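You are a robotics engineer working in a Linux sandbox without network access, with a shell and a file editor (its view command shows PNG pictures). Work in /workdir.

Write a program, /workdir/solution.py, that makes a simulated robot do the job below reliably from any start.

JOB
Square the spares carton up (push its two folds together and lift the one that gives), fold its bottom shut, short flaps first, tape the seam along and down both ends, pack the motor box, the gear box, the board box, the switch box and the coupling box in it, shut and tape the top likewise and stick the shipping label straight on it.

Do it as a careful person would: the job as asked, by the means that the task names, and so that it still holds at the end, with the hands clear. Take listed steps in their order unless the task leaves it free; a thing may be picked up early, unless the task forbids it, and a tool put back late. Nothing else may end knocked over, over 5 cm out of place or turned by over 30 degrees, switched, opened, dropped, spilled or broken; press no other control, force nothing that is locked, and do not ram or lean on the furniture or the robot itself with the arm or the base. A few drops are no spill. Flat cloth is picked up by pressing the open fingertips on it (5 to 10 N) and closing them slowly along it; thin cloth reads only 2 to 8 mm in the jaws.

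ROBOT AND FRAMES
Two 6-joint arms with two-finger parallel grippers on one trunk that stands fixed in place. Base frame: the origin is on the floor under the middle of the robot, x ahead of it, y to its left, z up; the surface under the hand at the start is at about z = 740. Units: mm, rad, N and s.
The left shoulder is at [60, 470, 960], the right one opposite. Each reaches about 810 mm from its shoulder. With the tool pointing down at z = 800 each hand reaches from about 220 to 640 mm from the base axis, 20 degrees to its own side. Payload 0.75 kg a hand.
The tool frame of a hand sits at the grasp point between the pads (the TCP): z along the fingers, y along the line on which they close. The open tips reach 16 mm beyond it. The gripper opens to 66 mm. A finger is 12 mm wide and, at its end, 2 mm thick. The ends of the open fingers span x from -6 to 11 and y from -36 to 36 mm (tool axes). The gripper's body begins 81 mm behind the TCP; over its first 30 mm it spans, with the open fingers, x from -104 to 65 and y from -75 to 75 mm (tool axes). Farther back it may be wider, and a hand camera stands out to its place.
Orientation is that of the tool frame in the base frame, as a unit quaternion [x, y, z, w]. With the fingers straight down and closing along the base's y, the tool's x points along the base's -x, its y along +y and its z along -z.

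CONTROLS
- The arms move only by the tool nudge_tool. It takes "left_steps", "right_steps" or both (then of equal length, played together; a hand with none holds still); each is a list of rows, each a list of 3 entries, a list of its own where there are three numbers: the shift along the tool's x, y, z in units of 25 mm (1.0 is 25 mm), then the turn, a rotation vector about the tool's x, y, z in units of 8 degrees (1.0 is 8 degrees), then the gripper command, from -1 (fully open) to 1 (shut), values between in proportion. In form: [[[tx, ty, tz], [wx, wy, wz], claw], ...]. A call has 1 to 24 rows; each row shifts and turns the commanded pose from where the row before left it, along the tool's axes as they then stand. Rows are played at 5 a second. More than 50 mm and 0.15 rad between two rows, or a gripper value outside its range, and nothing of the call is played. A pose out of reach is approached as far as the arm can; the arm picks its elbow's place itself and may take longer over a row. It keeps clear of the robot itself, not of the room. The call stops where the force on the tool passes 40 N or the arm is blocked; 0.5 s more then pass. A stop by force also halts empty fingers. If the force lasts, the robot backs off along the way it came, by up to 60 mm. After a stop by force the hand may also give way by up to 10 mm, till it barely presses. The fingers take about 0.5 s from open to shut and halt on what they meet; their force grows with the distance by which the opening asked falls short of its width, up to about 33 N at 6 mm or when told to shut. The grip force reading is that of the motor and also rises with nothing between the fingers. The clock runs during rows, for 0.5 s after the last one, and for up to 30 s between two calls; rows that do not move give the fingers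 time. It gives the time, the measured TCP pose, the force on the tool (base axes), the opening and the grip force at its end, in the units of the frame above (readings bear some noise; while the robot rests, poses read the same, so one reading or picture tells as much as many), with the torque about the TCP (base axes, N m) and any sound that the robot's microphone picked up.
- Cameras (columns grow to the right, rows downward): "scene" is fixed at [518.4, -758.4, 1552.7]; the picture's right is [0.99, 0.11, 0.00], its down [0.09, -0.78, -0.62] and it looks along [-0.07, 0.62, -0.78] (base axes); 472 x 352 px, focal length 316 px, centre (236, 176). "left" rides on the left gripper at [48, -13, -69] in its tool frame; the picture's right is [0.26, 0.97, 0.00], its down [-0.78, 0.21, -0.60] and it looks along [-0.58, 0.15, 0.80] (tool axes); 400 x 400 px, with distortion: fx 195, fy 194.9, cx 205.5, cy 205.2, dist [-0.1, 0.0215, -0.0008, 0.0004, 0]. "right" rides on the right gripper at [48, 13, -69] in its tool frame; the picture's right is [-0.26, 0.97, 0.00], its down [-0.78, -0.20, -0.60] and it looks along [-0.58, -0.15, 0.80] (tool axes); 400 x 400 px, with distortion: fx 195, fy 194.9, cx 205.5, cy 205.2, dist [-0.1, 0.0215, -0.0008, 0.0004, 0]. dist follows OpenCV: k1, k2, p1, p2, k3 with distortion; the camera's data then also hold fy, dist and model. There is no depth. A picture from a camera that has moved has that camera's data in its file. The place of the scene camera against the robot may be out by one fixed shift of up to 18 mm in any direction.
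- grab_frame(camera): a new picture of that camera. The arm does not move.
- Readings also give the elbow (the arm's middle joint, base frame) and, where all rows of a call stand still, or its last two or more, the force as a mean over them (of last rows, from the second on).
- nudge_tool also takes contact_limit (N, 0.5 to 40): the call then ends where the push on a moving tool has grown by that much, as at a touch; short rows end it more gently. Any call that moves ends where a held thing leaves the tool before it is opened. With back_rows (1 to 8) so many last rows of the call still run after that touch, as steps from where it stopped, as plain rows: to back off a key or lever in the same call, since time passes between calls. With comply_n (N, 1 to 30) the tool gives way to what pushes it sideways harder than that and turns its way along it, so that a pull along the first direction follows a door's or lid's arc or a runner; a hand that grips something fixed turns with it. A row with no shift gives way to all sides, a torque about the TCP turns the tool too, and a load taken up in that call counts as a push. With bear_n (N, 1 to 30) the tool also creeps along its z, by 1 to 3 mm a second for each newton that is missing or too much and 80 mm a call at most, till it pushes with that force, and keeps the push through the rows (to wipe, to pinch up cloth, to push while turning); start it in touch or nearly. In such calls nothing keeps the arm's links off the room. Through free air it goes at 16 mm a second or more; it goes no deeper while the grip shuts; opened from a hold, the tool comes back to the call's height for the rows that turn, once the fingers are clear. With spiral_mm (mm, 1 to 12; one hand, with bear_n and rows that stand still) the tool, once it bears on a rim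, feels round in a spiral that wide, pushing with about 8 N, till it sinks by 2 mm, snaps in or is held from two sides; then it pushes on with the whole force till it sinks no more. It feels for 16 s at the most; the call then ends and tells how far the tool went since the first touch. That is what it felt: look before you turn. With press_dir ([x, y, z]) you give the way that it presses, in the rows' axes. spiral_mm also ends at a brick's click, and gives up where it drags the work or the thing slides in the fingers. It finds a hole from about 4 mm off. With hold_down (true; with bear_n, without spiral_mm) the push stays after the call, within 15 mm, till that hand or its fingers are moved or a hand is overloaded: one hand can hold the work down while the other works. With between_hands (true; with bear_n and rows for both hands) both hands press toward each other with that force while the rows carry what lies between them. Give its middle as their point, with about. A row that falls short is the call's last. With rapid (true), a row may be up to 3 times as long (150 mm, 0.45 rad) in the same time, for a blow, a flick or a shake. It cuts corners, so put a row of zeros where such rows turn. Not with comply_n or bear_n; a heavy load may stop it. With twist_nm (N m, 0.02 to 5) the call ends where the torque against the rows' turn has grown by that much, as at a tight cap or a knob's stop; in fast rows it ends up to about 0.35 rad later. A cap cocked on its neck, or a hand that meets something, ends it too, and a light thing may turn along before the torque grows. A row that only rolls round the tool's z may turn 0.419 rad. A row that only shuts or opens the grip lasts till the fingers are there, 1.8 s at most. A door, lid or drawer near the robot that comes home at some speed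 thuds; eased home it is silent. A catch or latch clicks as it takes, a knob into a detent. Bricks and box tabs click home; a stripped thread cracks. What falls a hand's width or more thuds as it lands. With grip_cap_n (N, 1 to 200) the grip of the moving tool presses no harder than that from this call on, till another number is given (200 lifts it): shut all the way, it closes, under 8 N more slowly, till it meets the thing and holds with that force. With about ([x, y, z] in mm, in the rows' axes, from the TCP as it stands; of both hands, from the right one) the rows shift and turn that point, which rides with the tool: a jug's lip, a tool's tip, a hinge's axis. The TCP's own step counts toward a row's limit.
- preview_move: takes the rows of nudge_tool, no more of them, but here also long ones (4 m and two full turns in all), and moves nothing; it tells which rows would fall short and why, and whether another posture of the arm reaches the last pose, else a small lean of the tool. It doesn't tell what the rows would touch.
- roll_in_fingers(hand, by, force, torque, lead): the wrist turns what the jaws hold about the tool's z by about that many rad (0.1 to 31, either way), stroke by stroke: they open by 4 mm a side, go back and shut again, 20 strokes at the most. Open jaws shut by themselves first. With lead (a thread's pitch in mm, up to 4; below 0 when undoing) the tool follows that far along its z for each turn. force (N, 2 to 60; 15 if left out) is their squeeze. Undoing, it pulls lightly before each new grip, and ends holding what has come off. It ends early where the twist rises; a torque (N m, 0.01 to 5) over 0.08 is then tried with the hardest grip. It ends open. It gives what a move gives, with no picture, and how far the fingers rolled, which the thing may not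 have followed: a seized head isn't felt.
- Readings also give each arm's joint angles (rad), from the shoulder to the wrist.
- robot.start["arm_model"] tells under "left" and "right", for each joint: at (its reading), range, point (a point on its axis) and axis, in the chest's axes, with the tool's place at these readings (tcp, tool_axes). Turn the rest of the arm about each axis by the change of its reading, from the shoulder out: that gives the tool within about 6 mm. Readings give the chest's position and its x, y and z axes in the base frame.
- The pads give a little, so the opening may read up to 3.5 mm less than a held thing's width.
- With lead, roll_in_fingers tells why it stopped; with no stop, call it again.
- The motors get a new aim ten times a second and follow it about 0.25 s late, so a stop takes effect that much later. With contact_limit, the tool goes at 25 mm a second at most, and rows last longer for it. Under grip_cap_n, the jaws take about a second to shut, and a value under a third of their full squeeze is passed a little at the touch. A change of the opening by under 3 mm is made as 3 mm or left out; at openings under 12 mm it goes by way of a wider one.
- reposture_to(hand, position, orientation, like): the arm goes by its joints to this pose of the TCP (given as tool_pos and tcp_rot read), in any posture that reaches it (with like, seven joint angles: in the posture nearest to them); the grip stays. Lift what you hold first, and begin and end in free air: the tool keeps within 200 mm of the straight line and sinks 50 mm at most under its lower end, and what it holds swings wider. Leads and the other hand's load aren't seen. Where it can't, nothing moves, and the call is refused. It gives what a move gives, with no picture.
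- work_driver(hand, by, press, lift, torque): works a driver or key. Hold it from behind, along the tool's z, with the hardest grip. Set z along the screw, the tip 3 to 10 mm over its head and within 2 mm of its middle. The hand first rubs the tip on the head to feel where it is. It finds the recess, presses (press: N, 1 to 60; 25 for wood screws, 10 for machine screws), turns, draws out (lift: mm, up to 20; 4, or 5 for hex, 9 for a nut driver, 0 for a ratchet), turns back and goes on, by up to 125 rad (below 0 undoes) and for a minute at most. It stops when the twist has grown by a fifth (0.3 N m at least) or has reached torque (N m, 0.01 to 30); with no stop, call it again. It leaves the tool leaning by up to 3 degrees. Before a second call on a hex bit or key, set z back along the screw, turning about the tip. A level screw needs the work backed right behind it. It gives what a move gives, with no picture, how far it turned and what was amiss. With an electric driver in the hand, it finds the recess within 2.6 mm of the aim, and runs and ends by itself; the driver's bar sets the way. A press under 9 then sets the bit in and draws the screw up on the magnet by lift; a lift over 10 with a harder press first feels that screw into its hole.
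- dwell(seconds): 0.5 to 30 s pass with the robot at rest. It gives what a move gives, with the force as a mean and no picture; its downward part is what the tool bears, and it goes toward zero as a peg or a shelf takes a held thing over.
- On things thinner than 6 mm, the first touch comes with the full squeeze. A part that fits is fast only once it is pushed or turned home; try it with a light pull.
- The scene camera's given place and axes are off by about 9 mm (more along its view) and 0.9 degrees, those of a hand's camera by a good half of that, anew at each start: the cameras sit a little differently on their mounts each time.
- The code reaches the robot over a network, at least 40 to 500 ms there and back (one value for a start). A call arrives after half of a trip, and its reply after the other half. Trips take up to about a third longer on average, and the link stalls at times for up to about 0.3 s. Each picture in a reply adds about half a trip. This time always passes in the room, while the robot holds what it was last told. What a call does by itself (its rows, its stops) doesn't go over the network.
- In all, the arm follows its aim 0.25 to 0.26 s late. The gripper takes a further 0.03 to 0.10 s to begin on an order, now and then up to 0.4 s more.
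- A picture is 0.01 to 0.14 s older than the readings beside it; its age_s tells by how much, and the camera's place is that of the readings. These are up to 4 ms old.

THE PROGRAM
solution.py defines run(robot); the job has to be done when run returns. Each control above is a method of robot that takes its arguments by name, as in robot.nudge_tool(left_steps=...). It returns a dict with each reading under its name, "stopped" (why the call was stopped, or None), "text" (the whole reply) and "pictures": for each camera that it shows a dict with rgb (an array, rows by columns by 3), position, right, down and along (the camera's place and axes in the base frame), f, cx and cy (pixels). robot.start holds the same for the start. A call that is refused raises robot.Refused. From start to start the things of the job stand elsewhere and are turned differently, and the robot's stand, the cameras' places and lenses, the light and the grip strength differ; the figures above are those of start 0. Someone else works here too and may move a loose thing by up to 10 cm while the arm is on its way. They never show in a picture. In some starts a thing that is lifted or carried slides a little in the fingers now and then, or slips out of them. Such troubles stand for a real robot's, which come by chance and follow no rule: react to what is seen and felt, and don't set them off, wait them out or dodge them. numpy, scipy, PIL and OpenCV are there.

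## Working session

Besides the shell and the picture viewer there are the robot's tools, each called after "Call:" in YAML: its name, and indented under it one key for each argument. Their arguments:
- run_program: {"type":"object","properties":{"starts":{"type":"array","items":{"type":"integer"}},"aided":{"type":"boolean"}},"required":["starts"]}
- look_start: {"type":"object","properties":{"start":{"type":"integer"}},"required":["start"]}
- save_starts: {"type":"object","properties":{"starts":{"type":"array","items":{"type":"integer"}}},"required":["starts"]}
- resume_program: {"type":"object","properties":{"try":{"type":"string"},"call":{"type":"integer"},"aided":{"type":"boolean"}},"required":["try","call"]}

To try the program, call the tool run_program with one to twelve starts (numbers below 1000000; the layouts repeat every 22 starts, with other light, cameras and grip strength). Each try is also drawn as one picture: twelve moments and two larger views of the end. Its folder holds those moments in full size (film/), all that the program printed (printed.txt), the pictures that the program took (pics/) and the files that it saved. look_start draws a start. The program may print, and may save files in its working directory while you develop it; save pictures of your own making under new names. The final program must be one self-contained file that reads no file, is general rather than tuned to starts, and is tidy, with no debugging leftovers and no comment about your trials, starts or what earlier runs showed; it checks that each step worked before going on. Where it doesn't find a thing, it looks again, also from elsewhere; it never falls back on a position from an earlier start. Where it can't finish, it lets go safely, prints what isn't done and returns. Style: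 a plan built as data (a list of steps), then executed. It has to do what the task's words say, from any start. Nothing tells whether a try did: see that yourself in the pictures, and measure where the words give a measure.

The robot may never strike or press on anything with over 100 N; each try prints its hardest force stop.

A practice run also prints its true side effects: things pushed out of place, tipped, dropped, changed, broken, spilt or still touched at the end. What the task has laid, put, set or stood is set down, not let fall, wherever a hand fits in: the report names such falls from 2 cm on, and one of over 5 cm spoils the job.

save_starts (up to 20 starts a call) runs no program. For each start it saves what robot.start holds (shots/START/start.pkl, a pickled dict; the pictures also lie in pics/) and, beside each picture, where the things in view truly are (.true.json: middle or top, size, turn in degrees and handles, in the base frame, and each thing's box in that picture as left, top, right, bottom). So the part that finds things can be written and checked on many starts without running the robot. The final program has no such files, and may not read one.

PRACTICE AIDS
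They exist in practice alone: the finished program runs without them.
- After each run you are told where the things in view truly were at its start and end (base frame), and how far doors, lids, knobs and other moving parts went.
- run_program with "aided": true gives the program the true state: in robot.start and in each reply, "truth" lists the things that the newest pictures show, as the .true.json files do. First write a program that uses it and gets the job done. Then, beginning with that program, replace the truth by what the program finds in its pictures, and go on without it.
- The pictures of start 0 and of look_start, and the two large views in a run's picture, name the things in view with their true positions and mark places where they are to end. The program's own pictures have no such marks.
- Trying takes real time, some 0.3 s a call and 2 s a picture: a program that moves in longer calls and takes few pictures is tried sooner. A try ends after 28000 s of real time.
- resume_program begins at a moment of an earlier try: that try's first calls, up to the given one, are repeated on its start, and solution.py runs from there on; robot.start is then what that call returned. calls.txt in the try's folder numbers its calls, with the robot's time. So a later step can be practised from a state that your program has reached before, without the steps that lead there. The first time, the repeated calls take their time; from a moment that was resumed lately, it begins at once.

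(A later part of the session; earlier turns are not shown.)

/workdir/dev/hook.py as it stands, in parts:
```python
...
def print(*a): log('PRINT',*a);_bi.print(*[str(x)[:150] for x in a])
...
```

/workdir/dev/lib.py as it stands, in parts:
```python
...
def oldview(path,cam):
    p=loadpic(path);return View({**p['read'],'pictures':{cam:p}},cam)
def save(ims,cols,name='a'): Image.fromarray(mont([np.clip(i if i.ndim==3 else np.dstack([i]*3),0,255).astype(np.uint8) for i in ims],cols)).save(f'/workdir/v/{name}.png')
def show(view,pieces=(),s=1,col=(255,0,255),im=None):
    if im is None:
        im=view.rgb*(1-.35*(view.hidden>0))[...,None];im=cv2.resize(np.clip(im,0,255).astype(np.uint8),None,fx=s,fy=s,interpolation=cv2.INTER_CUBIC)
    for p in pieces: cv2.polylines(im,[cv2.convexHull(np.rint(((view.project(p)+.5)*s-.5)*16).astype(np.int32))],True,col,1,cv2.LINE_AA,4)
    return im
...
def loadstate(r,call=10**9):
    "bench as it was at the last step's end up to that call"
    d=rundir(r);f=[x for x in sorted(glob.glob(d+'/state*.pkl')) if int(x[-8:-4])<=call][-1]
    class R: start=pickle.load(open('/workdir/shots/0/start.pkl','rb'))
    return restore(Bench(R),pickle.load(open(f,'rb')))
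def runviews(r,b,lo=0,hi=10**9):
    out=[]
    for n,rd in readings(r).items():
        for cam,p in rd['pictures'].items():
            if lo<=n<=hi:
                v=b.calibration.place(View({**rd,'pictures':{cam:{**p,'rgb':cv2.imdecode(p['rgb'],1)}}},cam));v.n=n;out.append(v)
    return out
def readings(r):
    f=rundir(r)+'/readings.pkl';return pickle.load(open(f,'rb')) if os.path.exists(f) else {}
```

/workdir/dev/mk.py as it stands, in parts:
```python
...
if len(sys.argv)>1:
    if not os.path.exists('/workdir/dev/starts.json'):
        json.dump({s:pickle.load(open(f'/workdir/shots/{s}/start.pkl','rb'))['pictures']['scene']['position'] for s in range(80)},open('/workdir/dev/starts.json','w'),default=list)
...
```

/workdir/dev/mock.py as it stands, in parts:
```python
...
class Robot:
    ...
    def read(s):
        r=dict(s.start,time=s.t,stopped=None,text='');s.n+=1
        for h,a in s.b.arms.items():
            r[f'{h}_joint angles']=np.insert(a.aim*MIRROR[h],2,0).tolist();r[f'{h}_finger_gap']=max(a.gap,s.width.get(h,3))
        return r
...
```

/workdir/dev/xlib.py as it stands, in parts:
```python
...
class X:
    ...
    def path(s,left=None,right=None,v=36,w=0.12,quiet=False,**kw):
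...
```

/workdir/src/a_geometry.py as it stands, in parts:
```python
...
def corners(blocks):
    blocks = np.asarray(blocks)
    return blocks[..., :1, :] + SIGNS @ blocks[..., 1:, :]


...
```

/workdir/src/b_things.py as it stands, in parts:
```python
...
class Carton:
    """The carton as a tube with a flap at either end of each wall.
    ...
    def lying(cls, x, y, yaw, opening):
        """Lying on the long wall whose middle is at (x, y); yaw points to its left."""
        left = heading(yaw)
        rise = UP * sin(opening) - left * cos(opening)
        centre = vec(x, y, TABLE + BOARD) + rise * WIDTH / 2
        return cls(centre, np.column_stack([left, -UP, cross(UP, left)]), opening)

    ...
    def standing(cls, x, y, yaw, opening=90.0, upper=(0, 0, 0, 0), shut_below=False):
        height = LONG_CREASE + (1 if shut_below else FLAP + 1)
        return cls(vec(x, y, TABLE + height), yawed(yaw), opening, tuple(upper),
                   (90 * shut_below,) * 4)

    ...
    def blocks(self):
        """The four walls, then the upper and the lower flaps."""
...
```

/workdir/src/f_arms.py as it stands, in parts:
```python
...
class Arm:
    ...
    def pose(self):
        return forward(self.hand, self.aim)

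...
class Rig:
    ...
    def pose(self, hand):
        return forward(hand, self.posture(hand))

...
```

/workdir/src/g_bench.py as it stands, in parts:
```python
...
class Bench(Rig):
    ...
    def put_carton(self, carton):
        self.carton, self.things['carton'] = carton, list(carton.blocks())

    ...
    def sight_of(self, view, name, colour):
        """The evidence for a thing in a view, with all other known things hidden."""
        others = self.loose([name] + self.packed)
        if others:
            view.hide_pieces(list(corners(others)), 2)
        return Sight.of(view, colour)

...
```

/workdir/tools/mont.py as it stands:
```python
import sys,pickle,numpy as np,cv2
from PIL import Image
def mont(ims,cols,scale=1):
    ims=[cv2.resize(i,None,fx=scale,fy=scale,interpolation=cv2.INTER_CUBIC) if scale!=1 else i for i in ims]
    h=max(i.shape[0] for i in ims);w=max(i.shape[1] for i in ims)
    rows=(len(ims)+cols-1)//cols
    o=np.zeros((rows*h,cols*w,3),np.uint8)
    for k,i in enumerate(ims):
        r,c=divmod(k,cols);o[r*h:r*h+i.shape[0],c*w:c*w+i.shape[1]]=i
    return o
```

```bash
cd /workdir; for s in 0 2 15; do dev/p 066_start$s 170 | sed -n '/== shut/,$p' | cut -c1-170 | sed 's/steps:[0-9]* //; s/shut_flaps://' | head -34; done
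```

```text
== shut () call 169 t350
  #170 see [ 440.  -140.6  122.    51.4] -> [ 440.  -140.5  122.    51.3] front [ 353.9 -131.6  877.5] | truth  [352, -135, 876] y-58.0 t90; backW 127; leftW 53; rightW 5
  #173 see [ 440.  -140.5  122.    51.3] -> [ 440.  -140.   121.9   51.8] front [ 353.8 -131.7  877.5] | truth  [352, -135, 876] y-58.0 t90; backW 127; leftW 53; rightW 5
#174 t359 pinch_flap:1777 2213 | l lag(-1,2,-1) r0 g65.8 F(0,0,0) est(1,-2,-1) rd19
#175 t360 grip:1134 pinch_flap:1778 | l lag(0,1,0) r0 g2.5 F(0,0,0) est(0,0,0) rd9
#176 t361 2214 | l lag(0,1,0) r0 g2.5 F(0,0,-6) est(2,-2,-6) rd17
#177 t363 pinch_flap:1777 2215 | r lag(1,-2,1) r0 g66.1 F(0,0,0) est(1,1,0) rd5
#178 t364 grip:1134 pinch_flap:1778 | r lag(1,-2,-2) r0 g2.5 F(0,0,0) est(-1,0,1) rd8
    snap 179:  [351, -135, 876] y-58.0 t90; leftW 52; rightW 52
#180 t368 | r lag(0,1,-1) r1 g2.5 F(0,0,0) est(1,0,1) rd16
    snap 181:  [372, -239, 878] y-58.0 t91; backT -2; leftW 88; rightW 88
#182 t373 | r lag(1,1,-4) r0 g2.5 F(0,0,-8) est(-1,0,-6) rd12
    snap 183:  [374, -240, 876] y-58.0 t90; backW 91; leftW 89; rightB 52; rightW 89
#184 t377 | r lag(6,-2,1) r1 g43.7 F(0,0,-3) est(-2,1,-2) rd6
    snap 185:  [369, -238, 876] y-58.0 t90; backW 92; frontT 3; leftW 88; rightB 82; rightW 88
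#186 t382 | r lag(3,3,-5) r1 g0.0 F(0,0,-11) est(0,-1,-7) rd18
    snap 187:  [372, -237, 876] y-58.0 t90; backW 92; leftW 88; rightB 96; rightW 88
#188 t385 2219 | l lag(1,0,-1) r0 g44.5 F(0,0,0) est(-1,1,0) rd16
  #189 see [ 452.3 -194.2  121.9   90. ] -> [ 450.3 -192.2  122.3   93.5] front [ 376.8 -238.7  877.5] | truth  [372, -237, 877] y-58.0 t90; backW 92; leftW 88; rightB 96
MARK 189
#190 t387 | l lag(-1,0,-2) r0 g44.5 F(0,0,0) est(0,1,0) rd5
    snap 191:  [372, -237, 877] y-58.0 t90; backW 92; leftW 88; rightB 96; rightW 88
#193 t390 | l lag(0,1,-5) r1 g44.5 F(1,-1,-1) est(0,0,0) rd17
    snap 194:  [374, -241, 880] y-58.0 t90; backW 92; leftB 3; leftW 88; rightB 98; rightW 88
#196 t393 | l lag(0,3,-5) r1 g44.5 F(1,-1,-2) est(1,-2,-2) rd21
    snap 197:  [383, -258, 893] y-58.0 t90; backW 92; leftB 2; leftW 88; rightB 106; rightW 88
#199 t396 | l lag(17,17,-2) r2 g43.7 F(0,0,-4) est(1,-7,-5) rd14
    snap 200:  [399, -246, 880] y-69.0 t90; backW 92; leftW 88; rightB 107; rightW 88
#202 t398 | l lag(20,21,-7) r3 g43.7 F(0,0,-4) est(-2,-5,-4) rd8
    snap 203:  [399, -244, 877] y-70.0 t90; backW 92; leftW 88; rightB 107; rightW 88
#205 t401 | l lag(19,20,-7) r3 g39.8 F(0,0,-4) est(-2,-4,-3) rd13
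    snap 206:  [400, -244, 876] y-70.0 t90; backW 92; leftW 88; rightB 107; rightW 88
#208 t405 | l lag(22,19,7) r4 g28.8 F(0,0,-2) est(-5,0,-3) rd27
    snap 209:  [401, -246, 878] y-70.0 t90; backW 92; frontB -4; leftB 4; leftW 88; rightB 107; rightW 88
== shut () call 174 t327
  #175 see [ 443.1 -147.2  118.5   56.3] -> [ 443.1 -147.3  118.5   56.3] front [ 356.7 -140.5  877.5] | truth  [355, -138, 876] y-60.0 t90; backW 123; leftW 57; rightW 5
  #178 see [ 443.1 -147.3  118.5   56.3] -> [ 443.2 -146.9  118.5   56.8] front [ 356.8 -140.9  877.5] | truth  [355, -138, 876] y-60.0 t90; backW 123; leftW 57; rightW 5
#179 t335 pinch_flap:1777 2213 | l lag(-1,0,-2) r0 g65.6 F(0,0,0) est(0,1,0) rd20
#180 t337 grip:1134 pinch_flap:1778 | l lag(0,0,-1) r0 g2.4 F(0,0,0) est(-1,1,0) rd16
#181 t338 2214 | l lag(0,0,-2) r1 g2.4 F(0,0,-6) est(1,-1,-4) rd15
#182 t339 pinch_flap:1777 2215 | r lag(0,1,0) r0 g65.6 F(0,0,0) est(1,0,0) rd4
#183 t341 grip:1134 pinch_flap:1778 | r lag(0,2,-1) r0 g2.4 F(0,0,0) est(0,0,1) rd5
    snap 184:  [356, -136, 876] y-61.0 t90; backW 123; leftW 57; rightW 57
#185 t344 | r lag(-1,2,-1) r0 g2.4 F(0,0,0) est(-1,-1,0) rd6
    snap 186:  [374, -230, 877] y-61.0 t90; backW 91; leftW 89; rightW 89
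#187 t348 | r lag(0,4,-2) r0 g2.4 F(0,0,-8) est(1,0,-7) rd14
    snap 188:  [376, -230, 876] y-61.0 t90; backW 91; leftW 89; rightB 52; rightW 89
#189 t352 | r lag(10,-4,11) r2 g44.4 F(0,0,-3) est(-3,2,-7) rd10
    snap 190:  [366, -227, 876] y-61.0 t90; backB -2; backT -5; backW 93; leftW 87; rightB 69; rightW 87
#191 STOP ['steps:2202', '2217'] stopped in row 12 (right hand): the force on the tool passed its limit at 41 N ( [ 5.2 -0.2  3.6]
PRINT trouble in "shut": stopped in row 12 (right hand): the force on the tool passed its limit at 41 N (the readings are from after the stop); the commanded pose is now 
#192 t358 back_off:2035 | l lag(-4,-2,28) r3 g30.4 F(0,0,0) est(2,-2,-8) rd19
#194 t364 back_off:2035 | r lag(-4,2,12) r2 g29.6 F(0,0,0) est(0,0,-3) rd16
   cpu 1 site [ 448.9 -197.4  118.8]
MARK 196
PRINT not done: shut
== shut () call 195 t390
  #196 see [ 446.  -149.2  119.1   54.3] -> [ 446.  -149.1  119.1   54.3] front [ 359.8 -140.3  877.5] | truth  [370, -143, 876] y-61.0 t90; backW 126; leftW 54; rightW 5
  #199 see [ 446.  -149.1  119.1   54.3] -> [ 446.  -149.1  119.1   54.3] front [ 359.8 -140.2  877.5] | truth  [370, -143, 876] y-61.0 t90; backW 126; leftW 54; rightW 5
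#200 t398 pinch_flap:1777 2213 | l lag(0,1,0) r0 g65.7 F(0,0,0) est(-1,1,-1) rd20
#201 t399 grip:1134 pinch_flap:1778 | l lag(2,0,0) r0 g2.5 F(0,0,0) est(0,0,1) rd9
#202 t400 2214 | l lag(1,0,0) r0 g2.3 F(0,0,-6) est(0,0,-5) rd16
#203 t402 pinch_flap:1777 2215 | r lag(-1,0,-3) r0 g65.8 F(0,0,0) est(-2,-1,0) rd4
#204 t404 grip:1134 pinch_flap:1778 | r lag(-2,0,-6) r1 g2.5 F(0,0,0) est(-1,-1,1) rd4
    snap 205:  [371, -142, 876] y-61.0 t90; backW 126; leftW 54; rightW 54
#206 t407 | r lag(-4,-1,-5) r1 g2.5 F(0,0,0) est(-1,0,0) rd15
    snap 207:  [388, -241, 878] y-61.0 t90; backW 92; leftB -6; leftW 88; rightW 88
#208 t411 | r lag(-1,-3,-5) r0 g2.6 F(0,0,-8) est(-2,0,-7) rd14
    snap 209:  [389, -242, 876] y-61.0 t90; backW 91; leftB -5; leftW 89; rightW 89
#210 t416 | r lag(3,-3,-5) r1 g44.7 F(0,0,-7) est(-4,0,-4) rd6
    snap 211:  [379, -242, 876] y-61.0 t90; backW 92; leftB -4; leftW 88; rightB 91; rightW 88
#212 t420 | r lag(0,5,-6) r1 g0.0 F(0,0,-11) est(0,-2,-6) rd19
    snap 213:  [384, -240, 876] y-61.0 t90; backW 92; leftB -4; leftW 88; rightB 98; rightW 88
#214 t423 2219 | l lag(2,0,-1) r0 g43.9 F(0,0,0) est(-1,0,1) rd17
  #215 see [ 456.1 -200.2  119.1   90. ] -> [ 452.7 -198.8  119.5   90.7] front [ 377.  -241.7  877.5] | truth  [385, -241, 878] y-61.0 t90; backW 92; frontT 2; rightB 98
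MARK 215
#216 t425 | l lag(1,0,1) r0 g51.0 F(0,0,0) est(1,-2,0) rd4
    snap 217:  [385, -241, 878] y-61.0 t90; backW 92; leftW 88; rightB 97; rightW 88
#219 t427 | l lag(1,1,-6) r1 g51.0 F(1,-2,-2) est(0,-1,0) rd17
    snap 220:  [387, -245, 881] y-61.0 t90; backW 92; leftB 3; leftW 88; rightB 99; rightW 88
#222 t430 | l lag(3,7,-7) r1 g51.0 F(1,-2,-5) est(3,-6,-4) rd25
    snap 223:  [394, -258, 892] y-62.0 t90; backW 92; frontT 3; leftB 2; leftW 88; rightB 105
#225 t432 | l lag(30,32,-11) r4 g49.9 F(0,0,-10) est(1,-12,-10) rd23
    snap 226:  [410, -233, 876] y-74.0 t90; backW 92; leftW 88; rightB 106
#228 t435 | l lag(33,34,-8) r5 g45.9 F(0,0,-10) est(-1,-10,-9) rd14
    snap 229:  [410, -233, 876] y-74.0 t90; backW 92; leftW 88; rightB 106
#231 t437 | l lag(35,34,-6) r5 g40.0 F(0,0,-10) est(-2,-8,-9) rd19
    snap 232:  [410, -233, 876] y-74.0 t90; backW 92; leftW 88; rightB 105
#234 t441 | l lag(43,33,2) r6 g29.0 F(0,0,-5) est(-10,1,-2) rd16
    snap 235:  [410, -237, 876] y-74.0 t90; backT -2; backW 92; frontT 2; leftB 6; leftW 88; rightB 105
```

```bash
cd /workdir && cat > /tmp/v.py <<'EOF'
import sys;sys.path.insert(0,'/workdir/dev')
from lib import *
r=sys.argv[1];ns=list(map(int,sys.argv[4:]));R=readings(r);s=float(sys.argv[3]);ims=[]
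for n in ns:
    for c,p in R[n]['pictures'].items():
        im=cv2.imdecode(p['rgb'],1);im=cv2.resize(im,None,fx=s,fy=s,interpolation=cv2.INTER_CUBIC)
        cv2.putText(im,f'{n} {c}',(4,16),0,.55,(255,255,0),1);ims.append(im)
save(ims,int(sys.argv[2]))
EOF
cp /tmp/v.py tools/v.py; python tools/v.py 066_start0 3 1.2 192 195 198 191 194 197
```

```text
(no output)
```

View /workdir/v/a.png

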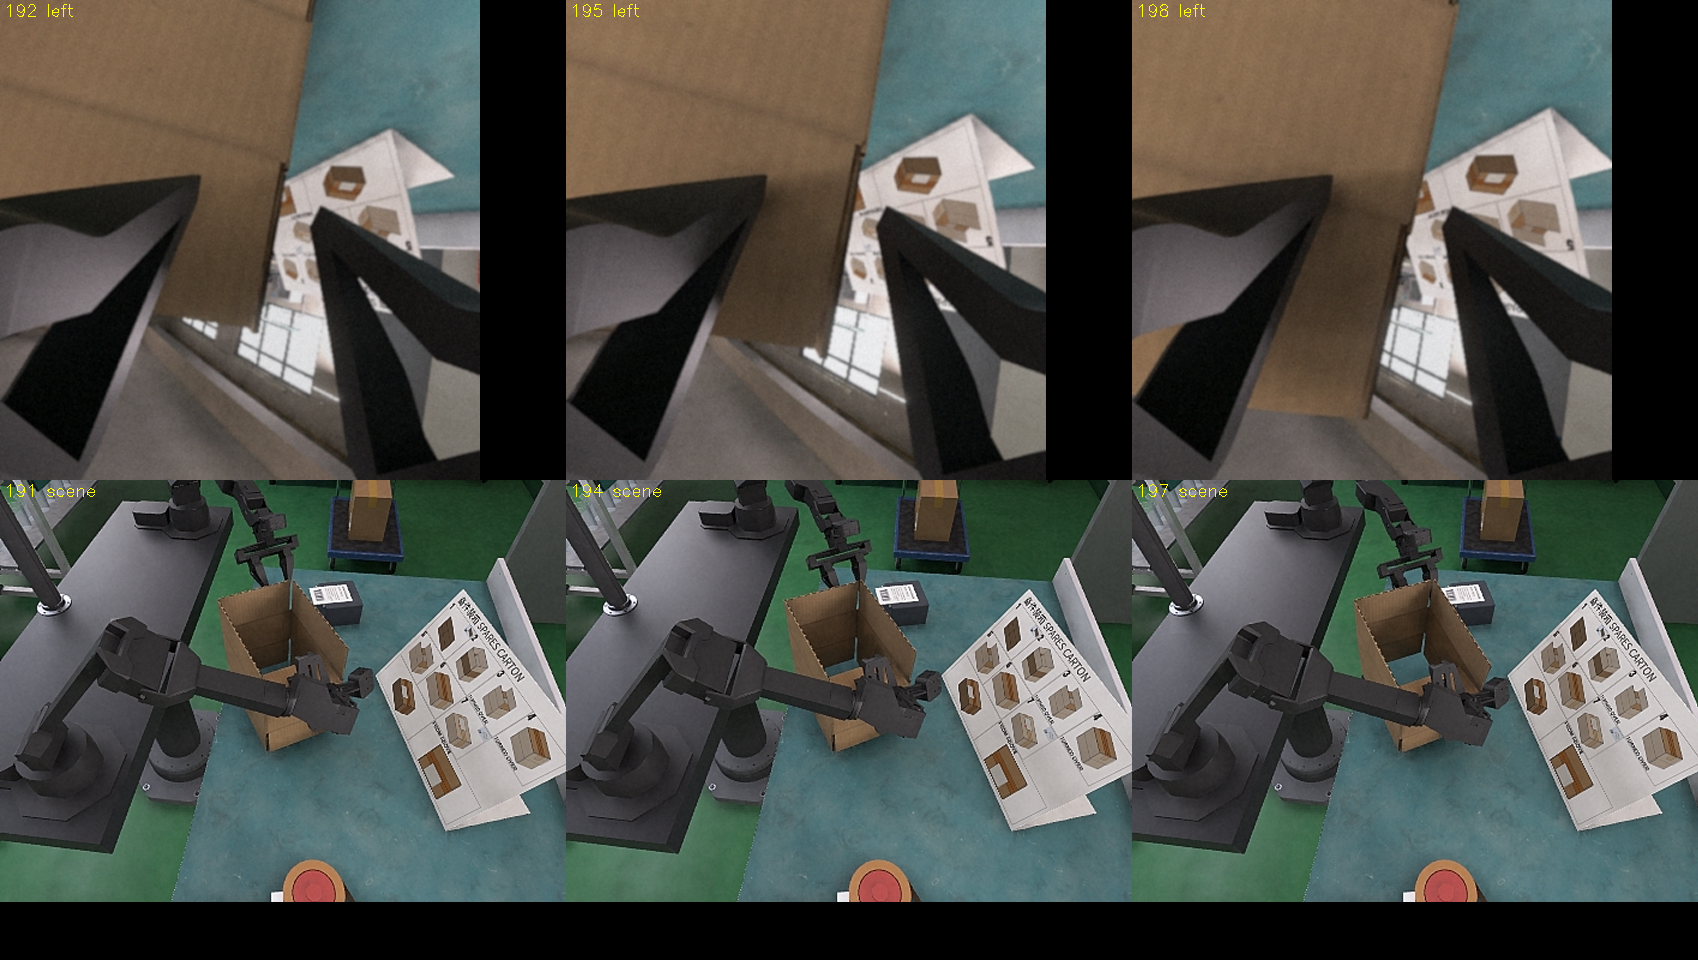

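```bash
cd /workdir && for s in 4 10 12; do echo "--- $s"; dev/p 066_start$s 200 | sed -n '/== square/,$p' | grep -v snap | cut -c1-190 | sed 's/erect_carton:[0-9]* //' | grep -E 'see|STOP|slide|PRINT' | head -24; done
```

```text
--- 4
  #146 see [ 428.9 -213.4   96.7    2. ] -> [ 428.9 -213.7   96.8   -0.2] front [ 428.9 -213.7  742. ] | truth  [423, -209, 742] y-82.0 t0; backW 178
  #149 see [ 428.9 -213.7   96.8    2. ] -> [ 428.8 -213.6   96.9   -2.3] front [ 428.8 -213.6  742. ] | truth  [423, -209, 742] y-82.0 t0; backW 178; leftW 2
#156 STOP ['square_carton:1766', 'erect_carton:1801'] stopped in row 23 (right hand): the arm was blocked; the commanded pose is now t [-2.7  2.9  1.1] [3.8 2.1 2.7]
PRINT trouble in "square the carton and stand it up": stopped in row 23 (right hand): the arm was blocked; the commanded pose is now the measured one
  #162 see [ 428.8 -213.6   96.9    2. ] -> [ 435.5 -223.    97.2    0. ] front [ 435.5 -223.   742. ] | truth  [430, -218, 742] y-82.0 t0; backW 178; leftW 2
  #164 see [ 435.5 -223.    97.2    2. ] -> [ 435.6 -222.9   97.2   -6. ] front [ 435.6 -222.9  742. ] | truth  [430, -218, 742] y-82.0 t0; backW 178; leftW 2
#165 t304 slide_carton:1746 | r lag(1,1,-1) r0 g0.0 F(0,0,0) est(-1,-1,3) rd6
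  #167 see [ 458.8 -205.7   97.9    2. ] -> [ 455.9 -207.1   98.3    1.3] front [ 455.9 -207.1  742. ] | truth  [450, -202, 742] y-81.0 t0; backW 178; leftW 2
  #170 see [ 455.9 -207.1   98.3    2. ] -> [ 456.1 -207.1   98.2   -3.5] front [ 456.1 -207.1  742. ] | truth  [450, -202, 742] y-81.0 t0; backW 178; leftW 2
  #185 see [ 456.1 -207.1   98.2   90. ] -> [ 456.3 -201.8   98.6   91.1] front [ 456.3 -201.8  742. ] | truth  [452, -198, 742] y-81.0 t0; backW 89; leftW 91
  #207 see [ 444.6 -140.8  120.1   58. ] -> [ 437.2 -137.7  124.9   50. ] front [ 350.9 -131.2  877.5] | truth  [348, -131, 876] y-54.0 t90; frontT 2; rightW 51
  #208 see [ 437.2 -137.7  124.9   50. ] -> [ 437.2 -137.7  124.9   50. ] front [ 350.9 -131.2  877.5] | truth  [348, -131, 876] y-54.0 t90; frontT 2; rightW 51
  #213 see FAILED guess [ 437.2 -137.7  124.9   50. ] | truth  [348, -131, 876] y-54.0 t90; frontT 2; leftW 51; rightW 51
PRINT trouble in "shut": the carton does not show where or as it should be
PRINT not done: shut
--- 10
  #113 see [ 434.7 -341.9   92.     2. ] -> [ 434.7 -341.9   92.    -4.1] front [ 434.7 -341.9  742. ] | truth 
  #115 see [ 434.7 -341.9   92.     2. ] -> [ 434.7 -341.9   92.    -3.5] front [ 434.7 -341.9  742. ] | truth backW 178; leftW 2
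#116 t271 slide_carton:1746 | r lag(1,0,-2) r0 g0.0 F(0,0,0) est(-1,0,3) rd5
#118 t273 slide_carton:1746 | r lag(1,1,-3) r0 g0.0 F(0,0,0) est(-1,0,3) rd6
  #120 see [ 470.1 -222.6  100.6    2. ] -> [ 437.  -237.3  105.7    1. ] front [ 437.  -237.3  742. ] | truth backW 178; leftW 2
  #124 see [ 437.  -237.3  105.7    2. ] -> [ 437.1 -237.7  105.7   -9.1] front [ 437.1 -237.7  742. ] | truth backW 178; leftW 2
  #141 see FAILED guess [ 437.1 -237.7  105.7   90. ] | truth backW 97; leftW 83; rightW 83
PRINT trouble in "square the carton and stand it up": the carton does not show where or as it should be
  #145 see [ 437.1 -237.7  105.7   90. ] -> [ 415.7 -135.4   97.7   61.7] front [ 415.7 -135.4  742. ] | truth backW 154
  #148 see [ 415.7 -135.4   97.7   61.7] -> [ 417.3 -135.6   97.7   24.9] front [ 417.3 -135.6  742. ] | truth backW 154; leftW 26
  #163 see FAILED guess [ 417.3 -135.6   97.7   90. ] | truth backW 96; leftW 84; rightW 84
PRINT trouble in "square the carton and stand it up": the carton does not show where or as it should be
  #167 see [ 417.3 -135.6   97.7   90. ] -> [411.8 -11.9  91.7  29. ] front [411.8 -11.9 742. ] | truth backW 151
  #170 see [411.8 -11.9  91.7  29. ] -> [412.2 -12.3  91.8  28.1] front [412.2 -12.3 742. ] | truth backW 151; leftW 29
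  #183 see [412.2 -12.3  91.8  90. ] -> [411.2  -4.5  92.2  91.5] front [411.2  -4.5 742. ] | truth backW 89; leftW 91
  #205 see [ 440.6 -154.   118.8   58. ] -> [ 442.9 -148.7  119.7   52. ] front [ 357.1 -137.3  877.5] | truth  [364, -144, 876] y-60.0 t90; backW 127; rightW 53
  #206 see [ 442.9 -148.7  119.7   52. ] -> [ 443.1 -148.8  119.8   52.1] front [ 357.2 -137.8  877.5] | truth  [364, -144, 876] y-60.0 t90; backW 127; rightW 53
  #211 see FAILED guess [ 443.1 -148.8  119.8   52.1] | truth  [364, -144, 876] y-60.0 t90; backW 127; leftW 53; rightW 53
PRINT trouble in "shut": the carton does not show where or as it should be
PRINT not done: shut
--- 12
  #122 see [ 484.3 -373.6  110.4    2. ] -> [ 484.2 -373.7  110.5   -1.5] front [ 484.2 -373.7  742. ] | truth 
  #126 see FAILED guess [ 484.2 -373.7  110.5    2. ] | truth backW 178; leftW 2
PRINT trouble in "square the carton and stand it up": the carton does not show where or as it should be
  #128 see [ 484.2 -373.7  110.5    2. ] -> [ 484.4 -373.6  110.4   -4.2] front [ 484.4 -373.6  742. ] | truth backW 178; leftW 2
  #132 see FAILED guess [ 484.4 -373.6  110.4    2. ] | truth backW 178; leftW 2
PRINT trouble in "square the carton and stand it up": the carton does not show where or as it should be
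  #134 see [ 484.4 -373.6  110.4    2. ] -> [ 484.3 -373.6  110.4   -4. ] front [ 484.3 -373.6  742. ] | truth backW 178; leftW 2
  #138 see FAILED guess [ 484.3 -373.6  110.4    2. ] | truth backW 178; leftW 2
PRINT trouble in "square the carton and stand it up": the carton does not show where or as it should be
PRINT not done: square the carton and stand it up; shut
```

```bash
cd /workdir && cat > /tmp/s1.py <<'EOF'
import sys;sys.path.insert(0,'/workdir/dev')
from lib import *
ims=[]
for r,n,c in (('066_start4',213,Carton.standing(437.2,-137.7,124.9,50)),('066_start10',141,Carton.lying(437.1,-237.7,105.7,90)),('066_start10',211,Carton.standing(443.1,-148.8,119.8,52.1)),('066_start12',126,Carton.lying(484.2,-373.7,110.5,2))):
    b=loadstate(r,n);v=runviews(r,b,n,n)[0];b.put_carton(c)
    s=b.sight_of(v,'carton','brown')
    im=show(v,corners(c.blocks()),1.7);ims.append(im)
    print(r,v.rgb.shape,v.pose[0])
save(ims,2)
EOF
python /tmp/s1.py
```

```text
Traceback (most recent call last):
  File "/tmp/s1.py", line 5, in <module>
    b=loadstate(r,n);v=runviews(r,b,n,n)[0];b.put_carton(c)
                       ~~~~~~~~^^^^^^^^^
  File "/workdir/dev/lib.py", line 42, in runviews
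    v=b.calibration.place(View({**rd,'pictures':{cam:{**p,'rgb':cv2.imdecode(p['rgb'],1)}}},cam));v.n=n;out.append(v)
                          ~~~~^^^^^^^^^^^^^^^^^^^^^^^^^^^^^^^^^^^^^^^^^^^^^^^^^^^^^^^^^^^^^^^^^^
  File "/workdir/src/c_vision.py", line 10, in __init__
    self.joints = {hand: joints(reply, hand) for hand in HANDS}
                         ~~~~~~^^^^^^^^^^^^^
  File "/workdir/src/a_geometry.py", line 188, in joints
    angles = reading[f'{hand}_joint angles']
             ~~~~~~~^^^^^^^^^^^^^^^^^^^^^^^^
KeyError: 'left_joint angles'
```

View /workdir/v/a.png

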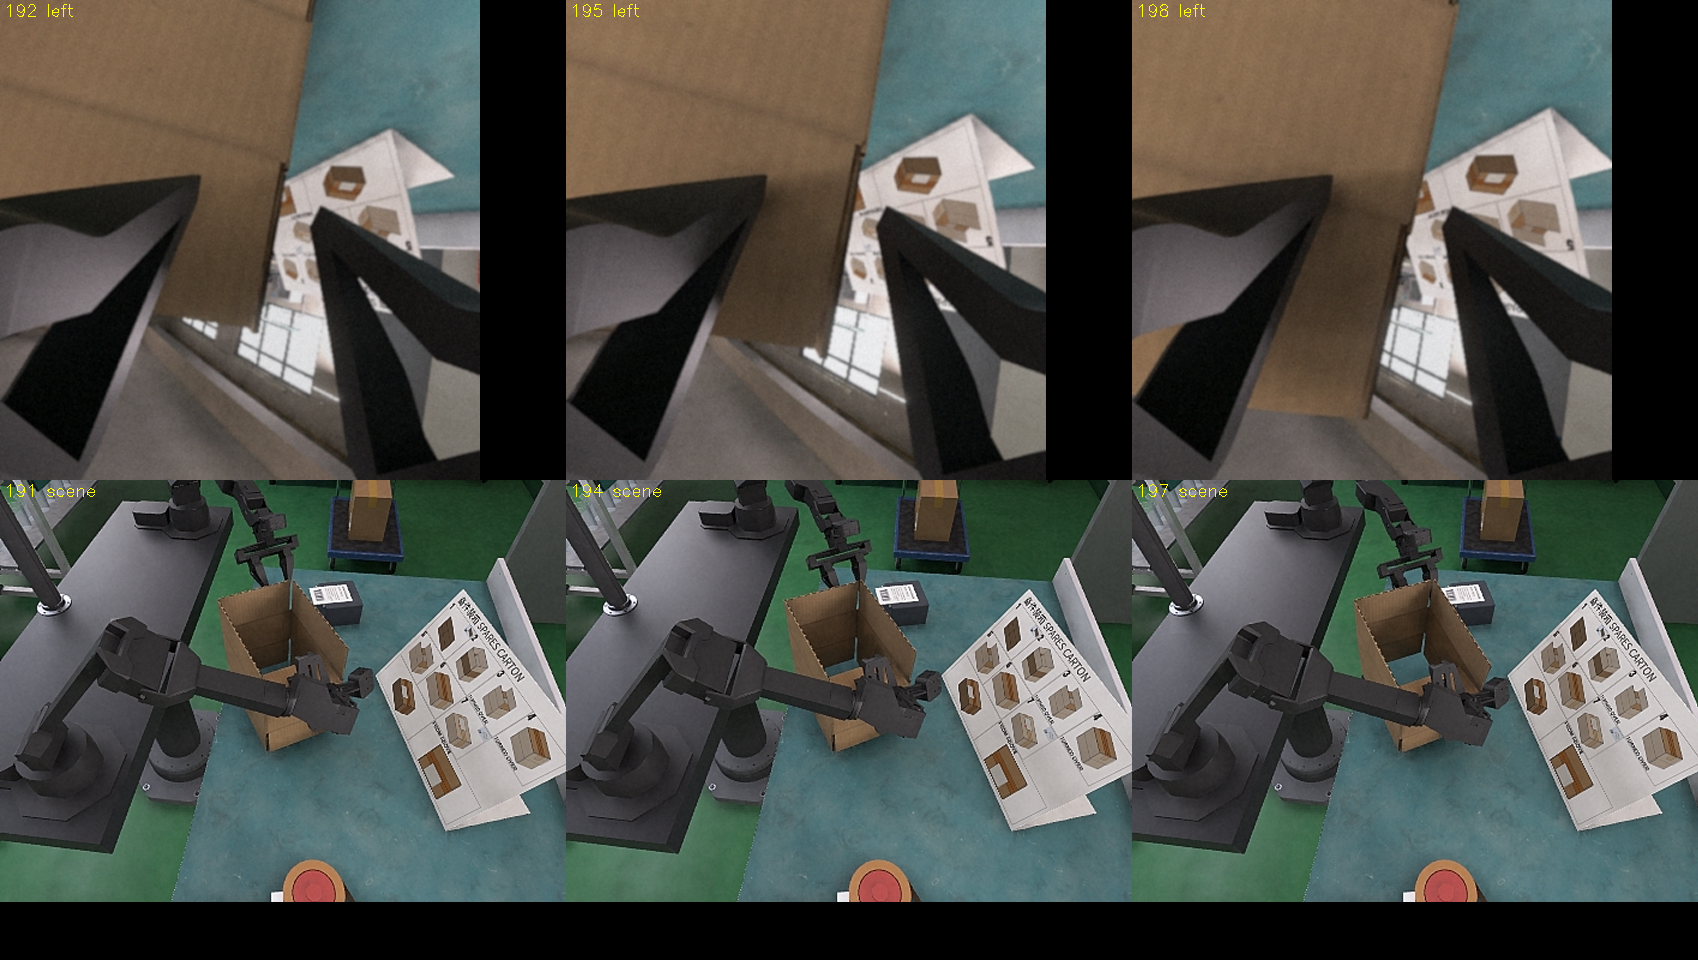

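```bash
cd /workdir && python - <<'EOF'
s=open('dev/lib.py').read()
s=s.replace("""    out=[]
    for n,rd in readings(r).items():
""","""    out=[];rd={}
    for n,x in readings(r).items():
        rd={**rd,**x}
""")
open('dev/lib.py','w').write(s)
EOF
python /tmp/s1.py
```

```text
066_start4 (352, 472, 3) [ -59.6  662.9 1703.1]
066_start10 (352, 472, 3) [-136.9  698.3 2054.2]
066_start10 (352, 472, 3) [-136.9  698.3 2054.2]
066_start12 (352, 472, 3) [  -9.8 -851.1 1536. ]
```

View /workdir/v/a.png

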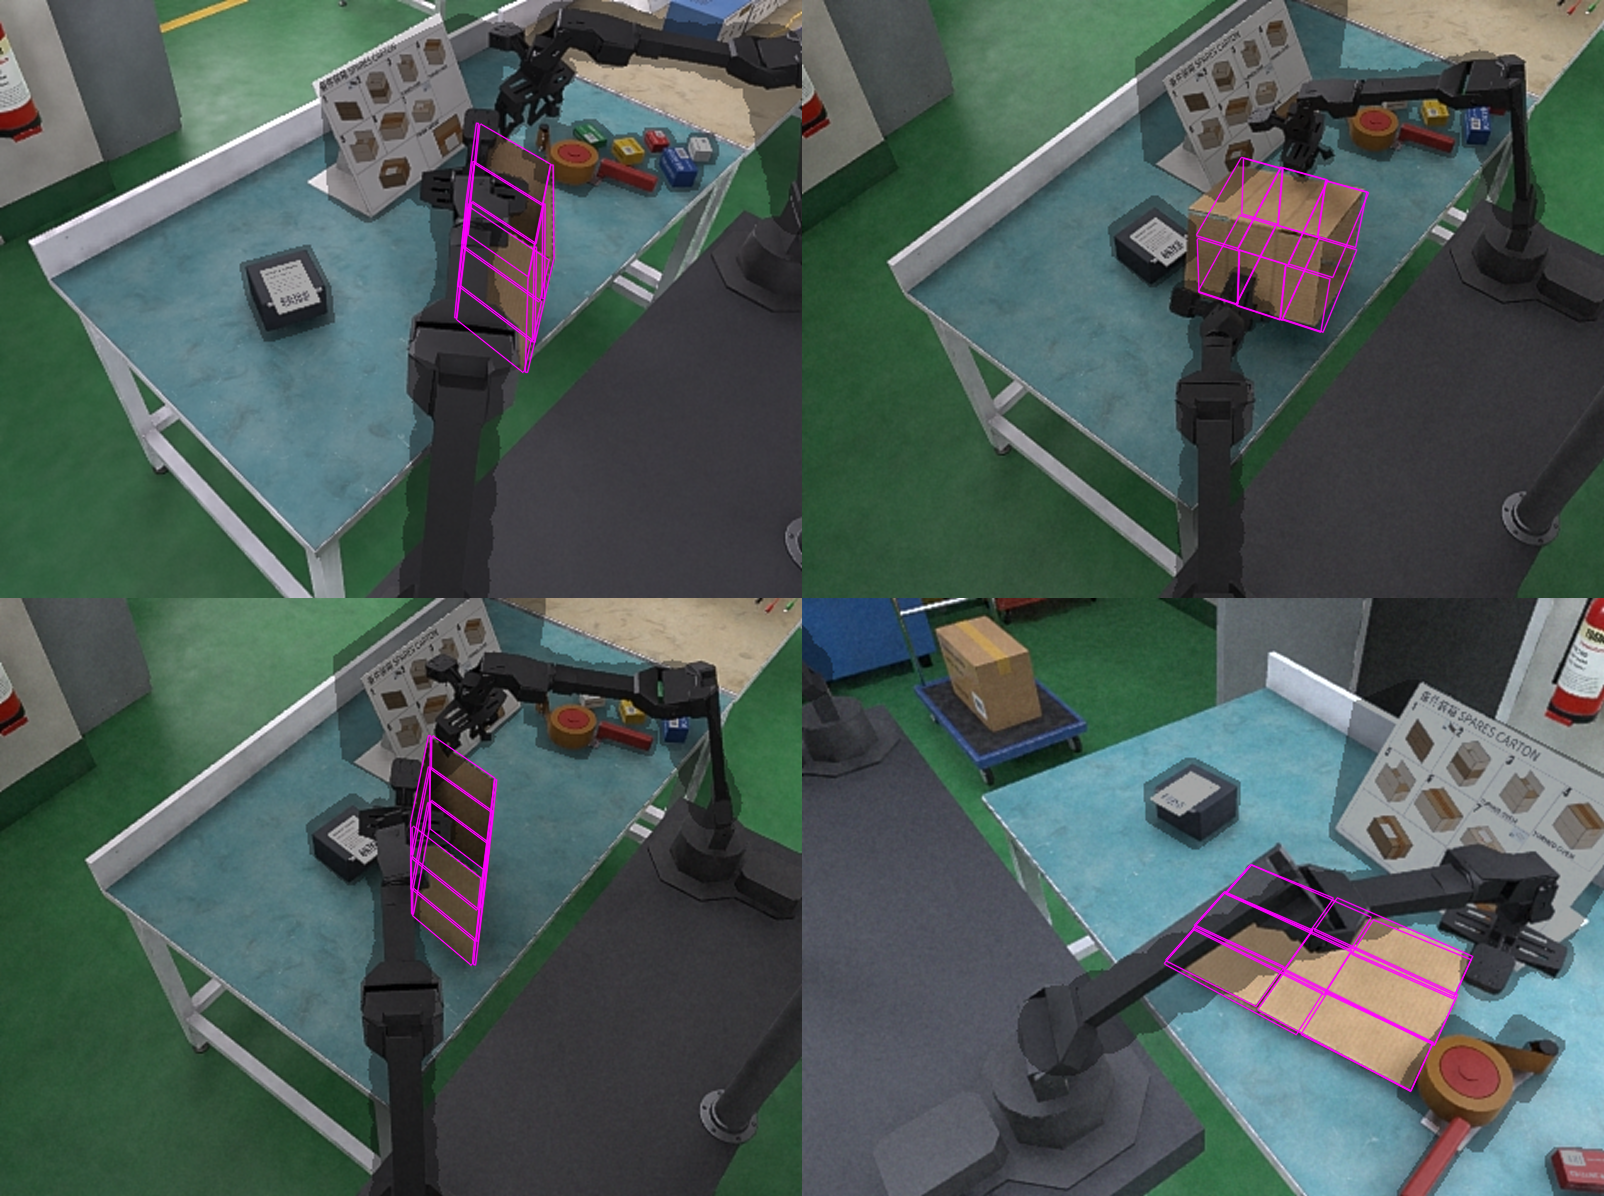

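```bash
cd /workdir && f(){ dev/p 066_start$1 200 | sed -n "/^ *#$2 /,/^ *#$3 /p" | sed 's/erect_carton:[0-9]* //; s/square_carton://; s/ g0.0//g' | cut -c1-150; }; f 10 124 141; f 4 149 156;  dev/p 066_start0 200 | sed -n '/== square/,/== shut/p' | sed 's/erect_carton:[0-9]* //; s/square_carton://; s/ g0.0//g' | cut -c1-150 | head -22
```

```text
  #124 see [ 437.  -237.3  105.7    2. ] -> [ 437.1 -237.7  105.7   -9.1] front [ 437.1 -237.7  742. ] | truth backW 178; leftW 2
#125 t288 1761 | l lag(-1,-1,0) r0 F(0,0,0) est(1,-1,0) rd14 | r lag(-2,2,-3) r1 F(0,0,0) est(1,-1,1) rd4
    snap 126: backW 178; leftW 2
#127 t293 1762 | l lag(-2,1,-2) r1 F(2,-8,-3) est(3,-9,-3) rd21 | r lag(-2,6,-2) r1 F(-4,15,0) est(-3,13,0) rd20
    snap 128: backW 178; leftW 2
#129 t297 1763 | l lag(-1,0,-2) r0 F(2,-8,-3) est(2,-6,-2) rd6 | r lag(-4,5,-3) r1 F(-4,15,0) est(-2,14,0) rd18
    snap 130: backW 167; leftW 13
#131 t303 1766 | l lag(-2,0,-2) r1 F(0,-1,-1) est(2,-5,-1) rd14 | r lag(2,1,0) r0 F(0,1,0) est(-1,1,1) rd5
    snap 132: backW 109; leftW 71
#133 t306 1766 | l lag(-1,1,-1) r1 F(0,-1,-1) est(2,-4,-2) rd11 | r lag(2,3,2) r0 F(0,1,0) est(0,1,0) rd5
    snap 134: backW 90; leftW 90
#135 t309 1769 | l lag(0,2,-5) r1 F(0,0,0) est(1,-2,1) rd16
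    snap 136: backW 95; leftW 85
#137 t311 1770 | l lag(0,1,-4) r1 F(0,0,0) est(0,0,1) rd13
    snap 138: backW 97; leftW 83; rightW 83
  #141 see FAILED guess [ 437.1 -237.7  105.7   90. ] | truth backW 97; leftW 83; rightW 83
  #149 see [ 428.9 -213.7   96.8    2. ] -> [ 428.8 -213.6   96.9   -2.3] front [ 428.8 -213.6  742. ] | truth  [423, -209, 742] y-82.0 t0; backW 178;
#150 t274 1761 | l lag(-1,-1,-1) r0 F(0,0,0) est(1,-1,1) rd13 | r lag(1,2,-2) r0 F(0,0,0) est(-1,-1,2) rd5
    snap 151:  [423, -209, 742] y-82.0 t0; backW 178; leftW 2
#152 t278 1762 | l lag(5,2,2) r0 F(1,-8,-3) est(2,-11,-4) rd31 | r lag(-2,-1,-3) r1 F(-2,16,0) est(-1,16,2) rd18
    snap 153:  [423, -206, 742] y-83.0 t0; backW 178; leftW 2
#154 t281 1763 | l lag(5,2,2) r0 F(1,-8,-3) est(2,-12,-4) rd16 | r lag(-1,-3,0) r1 F(-2,16,0) est(-1,17,0) rd21
    snap 155:  [423, -206, 753] y-83.0 t5; backW 178; leftW 2
#156 STOP ['1766', 'erect_carton:1801'] stopped in row 23 (right hand): the arm was blocked; the commanded pose is now t [-2.7  2.9  1.1] [3.8 2.1 2.7
== square the carton and stand it up () call 125 t271
  #126 see [ 422.9 -252.5  109.7    2. ] -> [ 423.  -252.5  109.7   -1.5] front [ 423.  -252.5  742. ] | truth backW 178
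  #128 see [ 423.  -252.5  109.7    2. ] -> [ 423.  -252.5  109.7   -0.9] front [ 423.  -252.5  742. ] | truth backW 178; leftW 2
#129 t287 slide_carton:1746 | r lag(2,0,2) r0 F(0,0,0) est(0,1,-3) rd6
    snap 130: backW 178; leftW 2
  #131 see [ 467.2 -221.7   99.4    2. ] -> [ 464.5 -235.3   98.5    0.5] front [ 464.5 -235.3  742. ] | truth backW 178; leftW 2
  #134 see [ 464.5 -235.3   98.5    2. ] -> [ 464.6 -235.1   98.5   -0.8] front [ 464.6 -235.1  742. ] | truth backW 178; leftW 2
#135 t298 1761 | l lag(-3,-3,1) r1 F(0,0,0) est(2,-1,0) rd16 | r lag(1,-5,2) r0 F(0,0,0) est(1,1,-1) rd4
    snap 136: backW 178; leftW 2
#137 t303 1762 | l lag(1,1,0) r0 F(1,-8,-3) est(2,-9,-3) rd20 | r lag(-1,1,-1) r1 F(-2,16,0) est(1,15,0) rd20
    snap 138: backW 178; leftW 2
#139 t306 1763 | l lag(1,1,-1) r0 F(1,-8,-3) est(1,-9,-3) rd11 | r lag(-2,-2,1) r1 F(-2,16,0) est(1,16,-1) rd19
    snap 140: backW 178; leftW 2
#141 t312 1766 | l lag(3,3,1) r0 F(0,-1,-1) est(2,-5,-2) rd12 | r lag(4,0,10) r1 F(0,1,0) est(1,1,-6) rd6
    snap 142: backW 109; rightW 71
#143 t315 1766 | l lag(2,2,0) r0 F(0,-1,-1) est(0,-1,-1) rd15 | r lag(3,-1,4) r1 F(0,1,0) est(0,2,-2) rd11
    snap 144: backW 88; rightW 92
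#145 t317 1769 | l lag(1,0,-1) r0 F(0,0,0) est(0,1,0) rd17
    snap 146: backW 89; rightW 91
#147 t319 1770 | l lag(0,1,-1) r0 F(0,0,0) est(0,0,-1) rd15
    snap 148: backW 89; rightW 91
  #149 see [ 464.6 -235.1   98.5   90. ] -> [ 466.6 -230.6   96.9   90.9] front [ 466.6 -230.6  742. ] | truth backW 89; rightW 91
```

```bash
cd /workdir && cat src/d_calibration.py | sed -n 1,60p
```

```text
# ------------------------------------------------------------- calibration

JOINT_DOUBT = np.radians([1.2, 0.6, 0.6, 3.5, 2.0, 2.0])
MOUNT_DOUBT = vec(4, 4, 10, 0.008, 0.008, 0.008)
SCENE_DOUBT = vec(12, 12, 25, 0.014, 0.014, 0.014)
FLAT_OPENING = 2.0


def fingers(gap):
    """Each finger's tapered end as eight corners in the tool frame."""
    s = FINGER_SHAPE
    ends = ((TIP, s[0:2], s[2:4]), (-48, s[4:6], s[6:8]))
    return [np.array([(x, side * (gap / 2 + y), z) for z, xs, ys in ends for x in xs for y in ys])
            for side in (-1, 1)]


def nudged(pose, change):
    """A pose shifted and turned in its own axes by six numbers."""
    return compose(pose, (change[:3], spin(change[3:])))


def flat_carton(values):
    return corners(Carton.lying(*values, FLAT_OPENING).blocks())


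def find_camera(sight, pieces, spread, reaches):
    """The camera's pose from the outline of a thing whose place is taken as known."""
    start = sight.view.pose

    def shape(change):
        shift, axes = compose(start, invert(nudged(start, change)))
        return [shift + piece @ axes.T for piece in pieces]

    match = fit(shape, np.zeros(6), spread, [sight], reaches)
    return nudged(start, match.values), match


def pose_gauge(pose, match, slop):
    """Function that gives a pose's weighted distance from a measured one."""
    scatter = np.linalg.inv(match.information + np.diag(vec(1, 1, 1, 1e5, 1e5, 1e5) / 1e6))
    weights = np.linalg.cholesky(np.linalg.inv(scatter + np.diag(slop ** 2))).T
    back = invert(pose)

    def gauge(other):
        shift, axes = compose(back, other)
        return weights @ np.r_[shift, cv2.Rodrigues(axes)[0][:, 0]]
    return gauge


class Calibration:
    """The errors of the joint readings and of the cameras' places."""

    def __init__(self, start):
        told = {name: View(start, name).pose for name in start['pictures']}
        self.told = {hand: compose(invert(forward(hand, joints(start, hand))), told[hand])
                     for hand in HANDS}
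        self.told['scene'] = told['scene']
        self.adopt(np.zeros(30))
```

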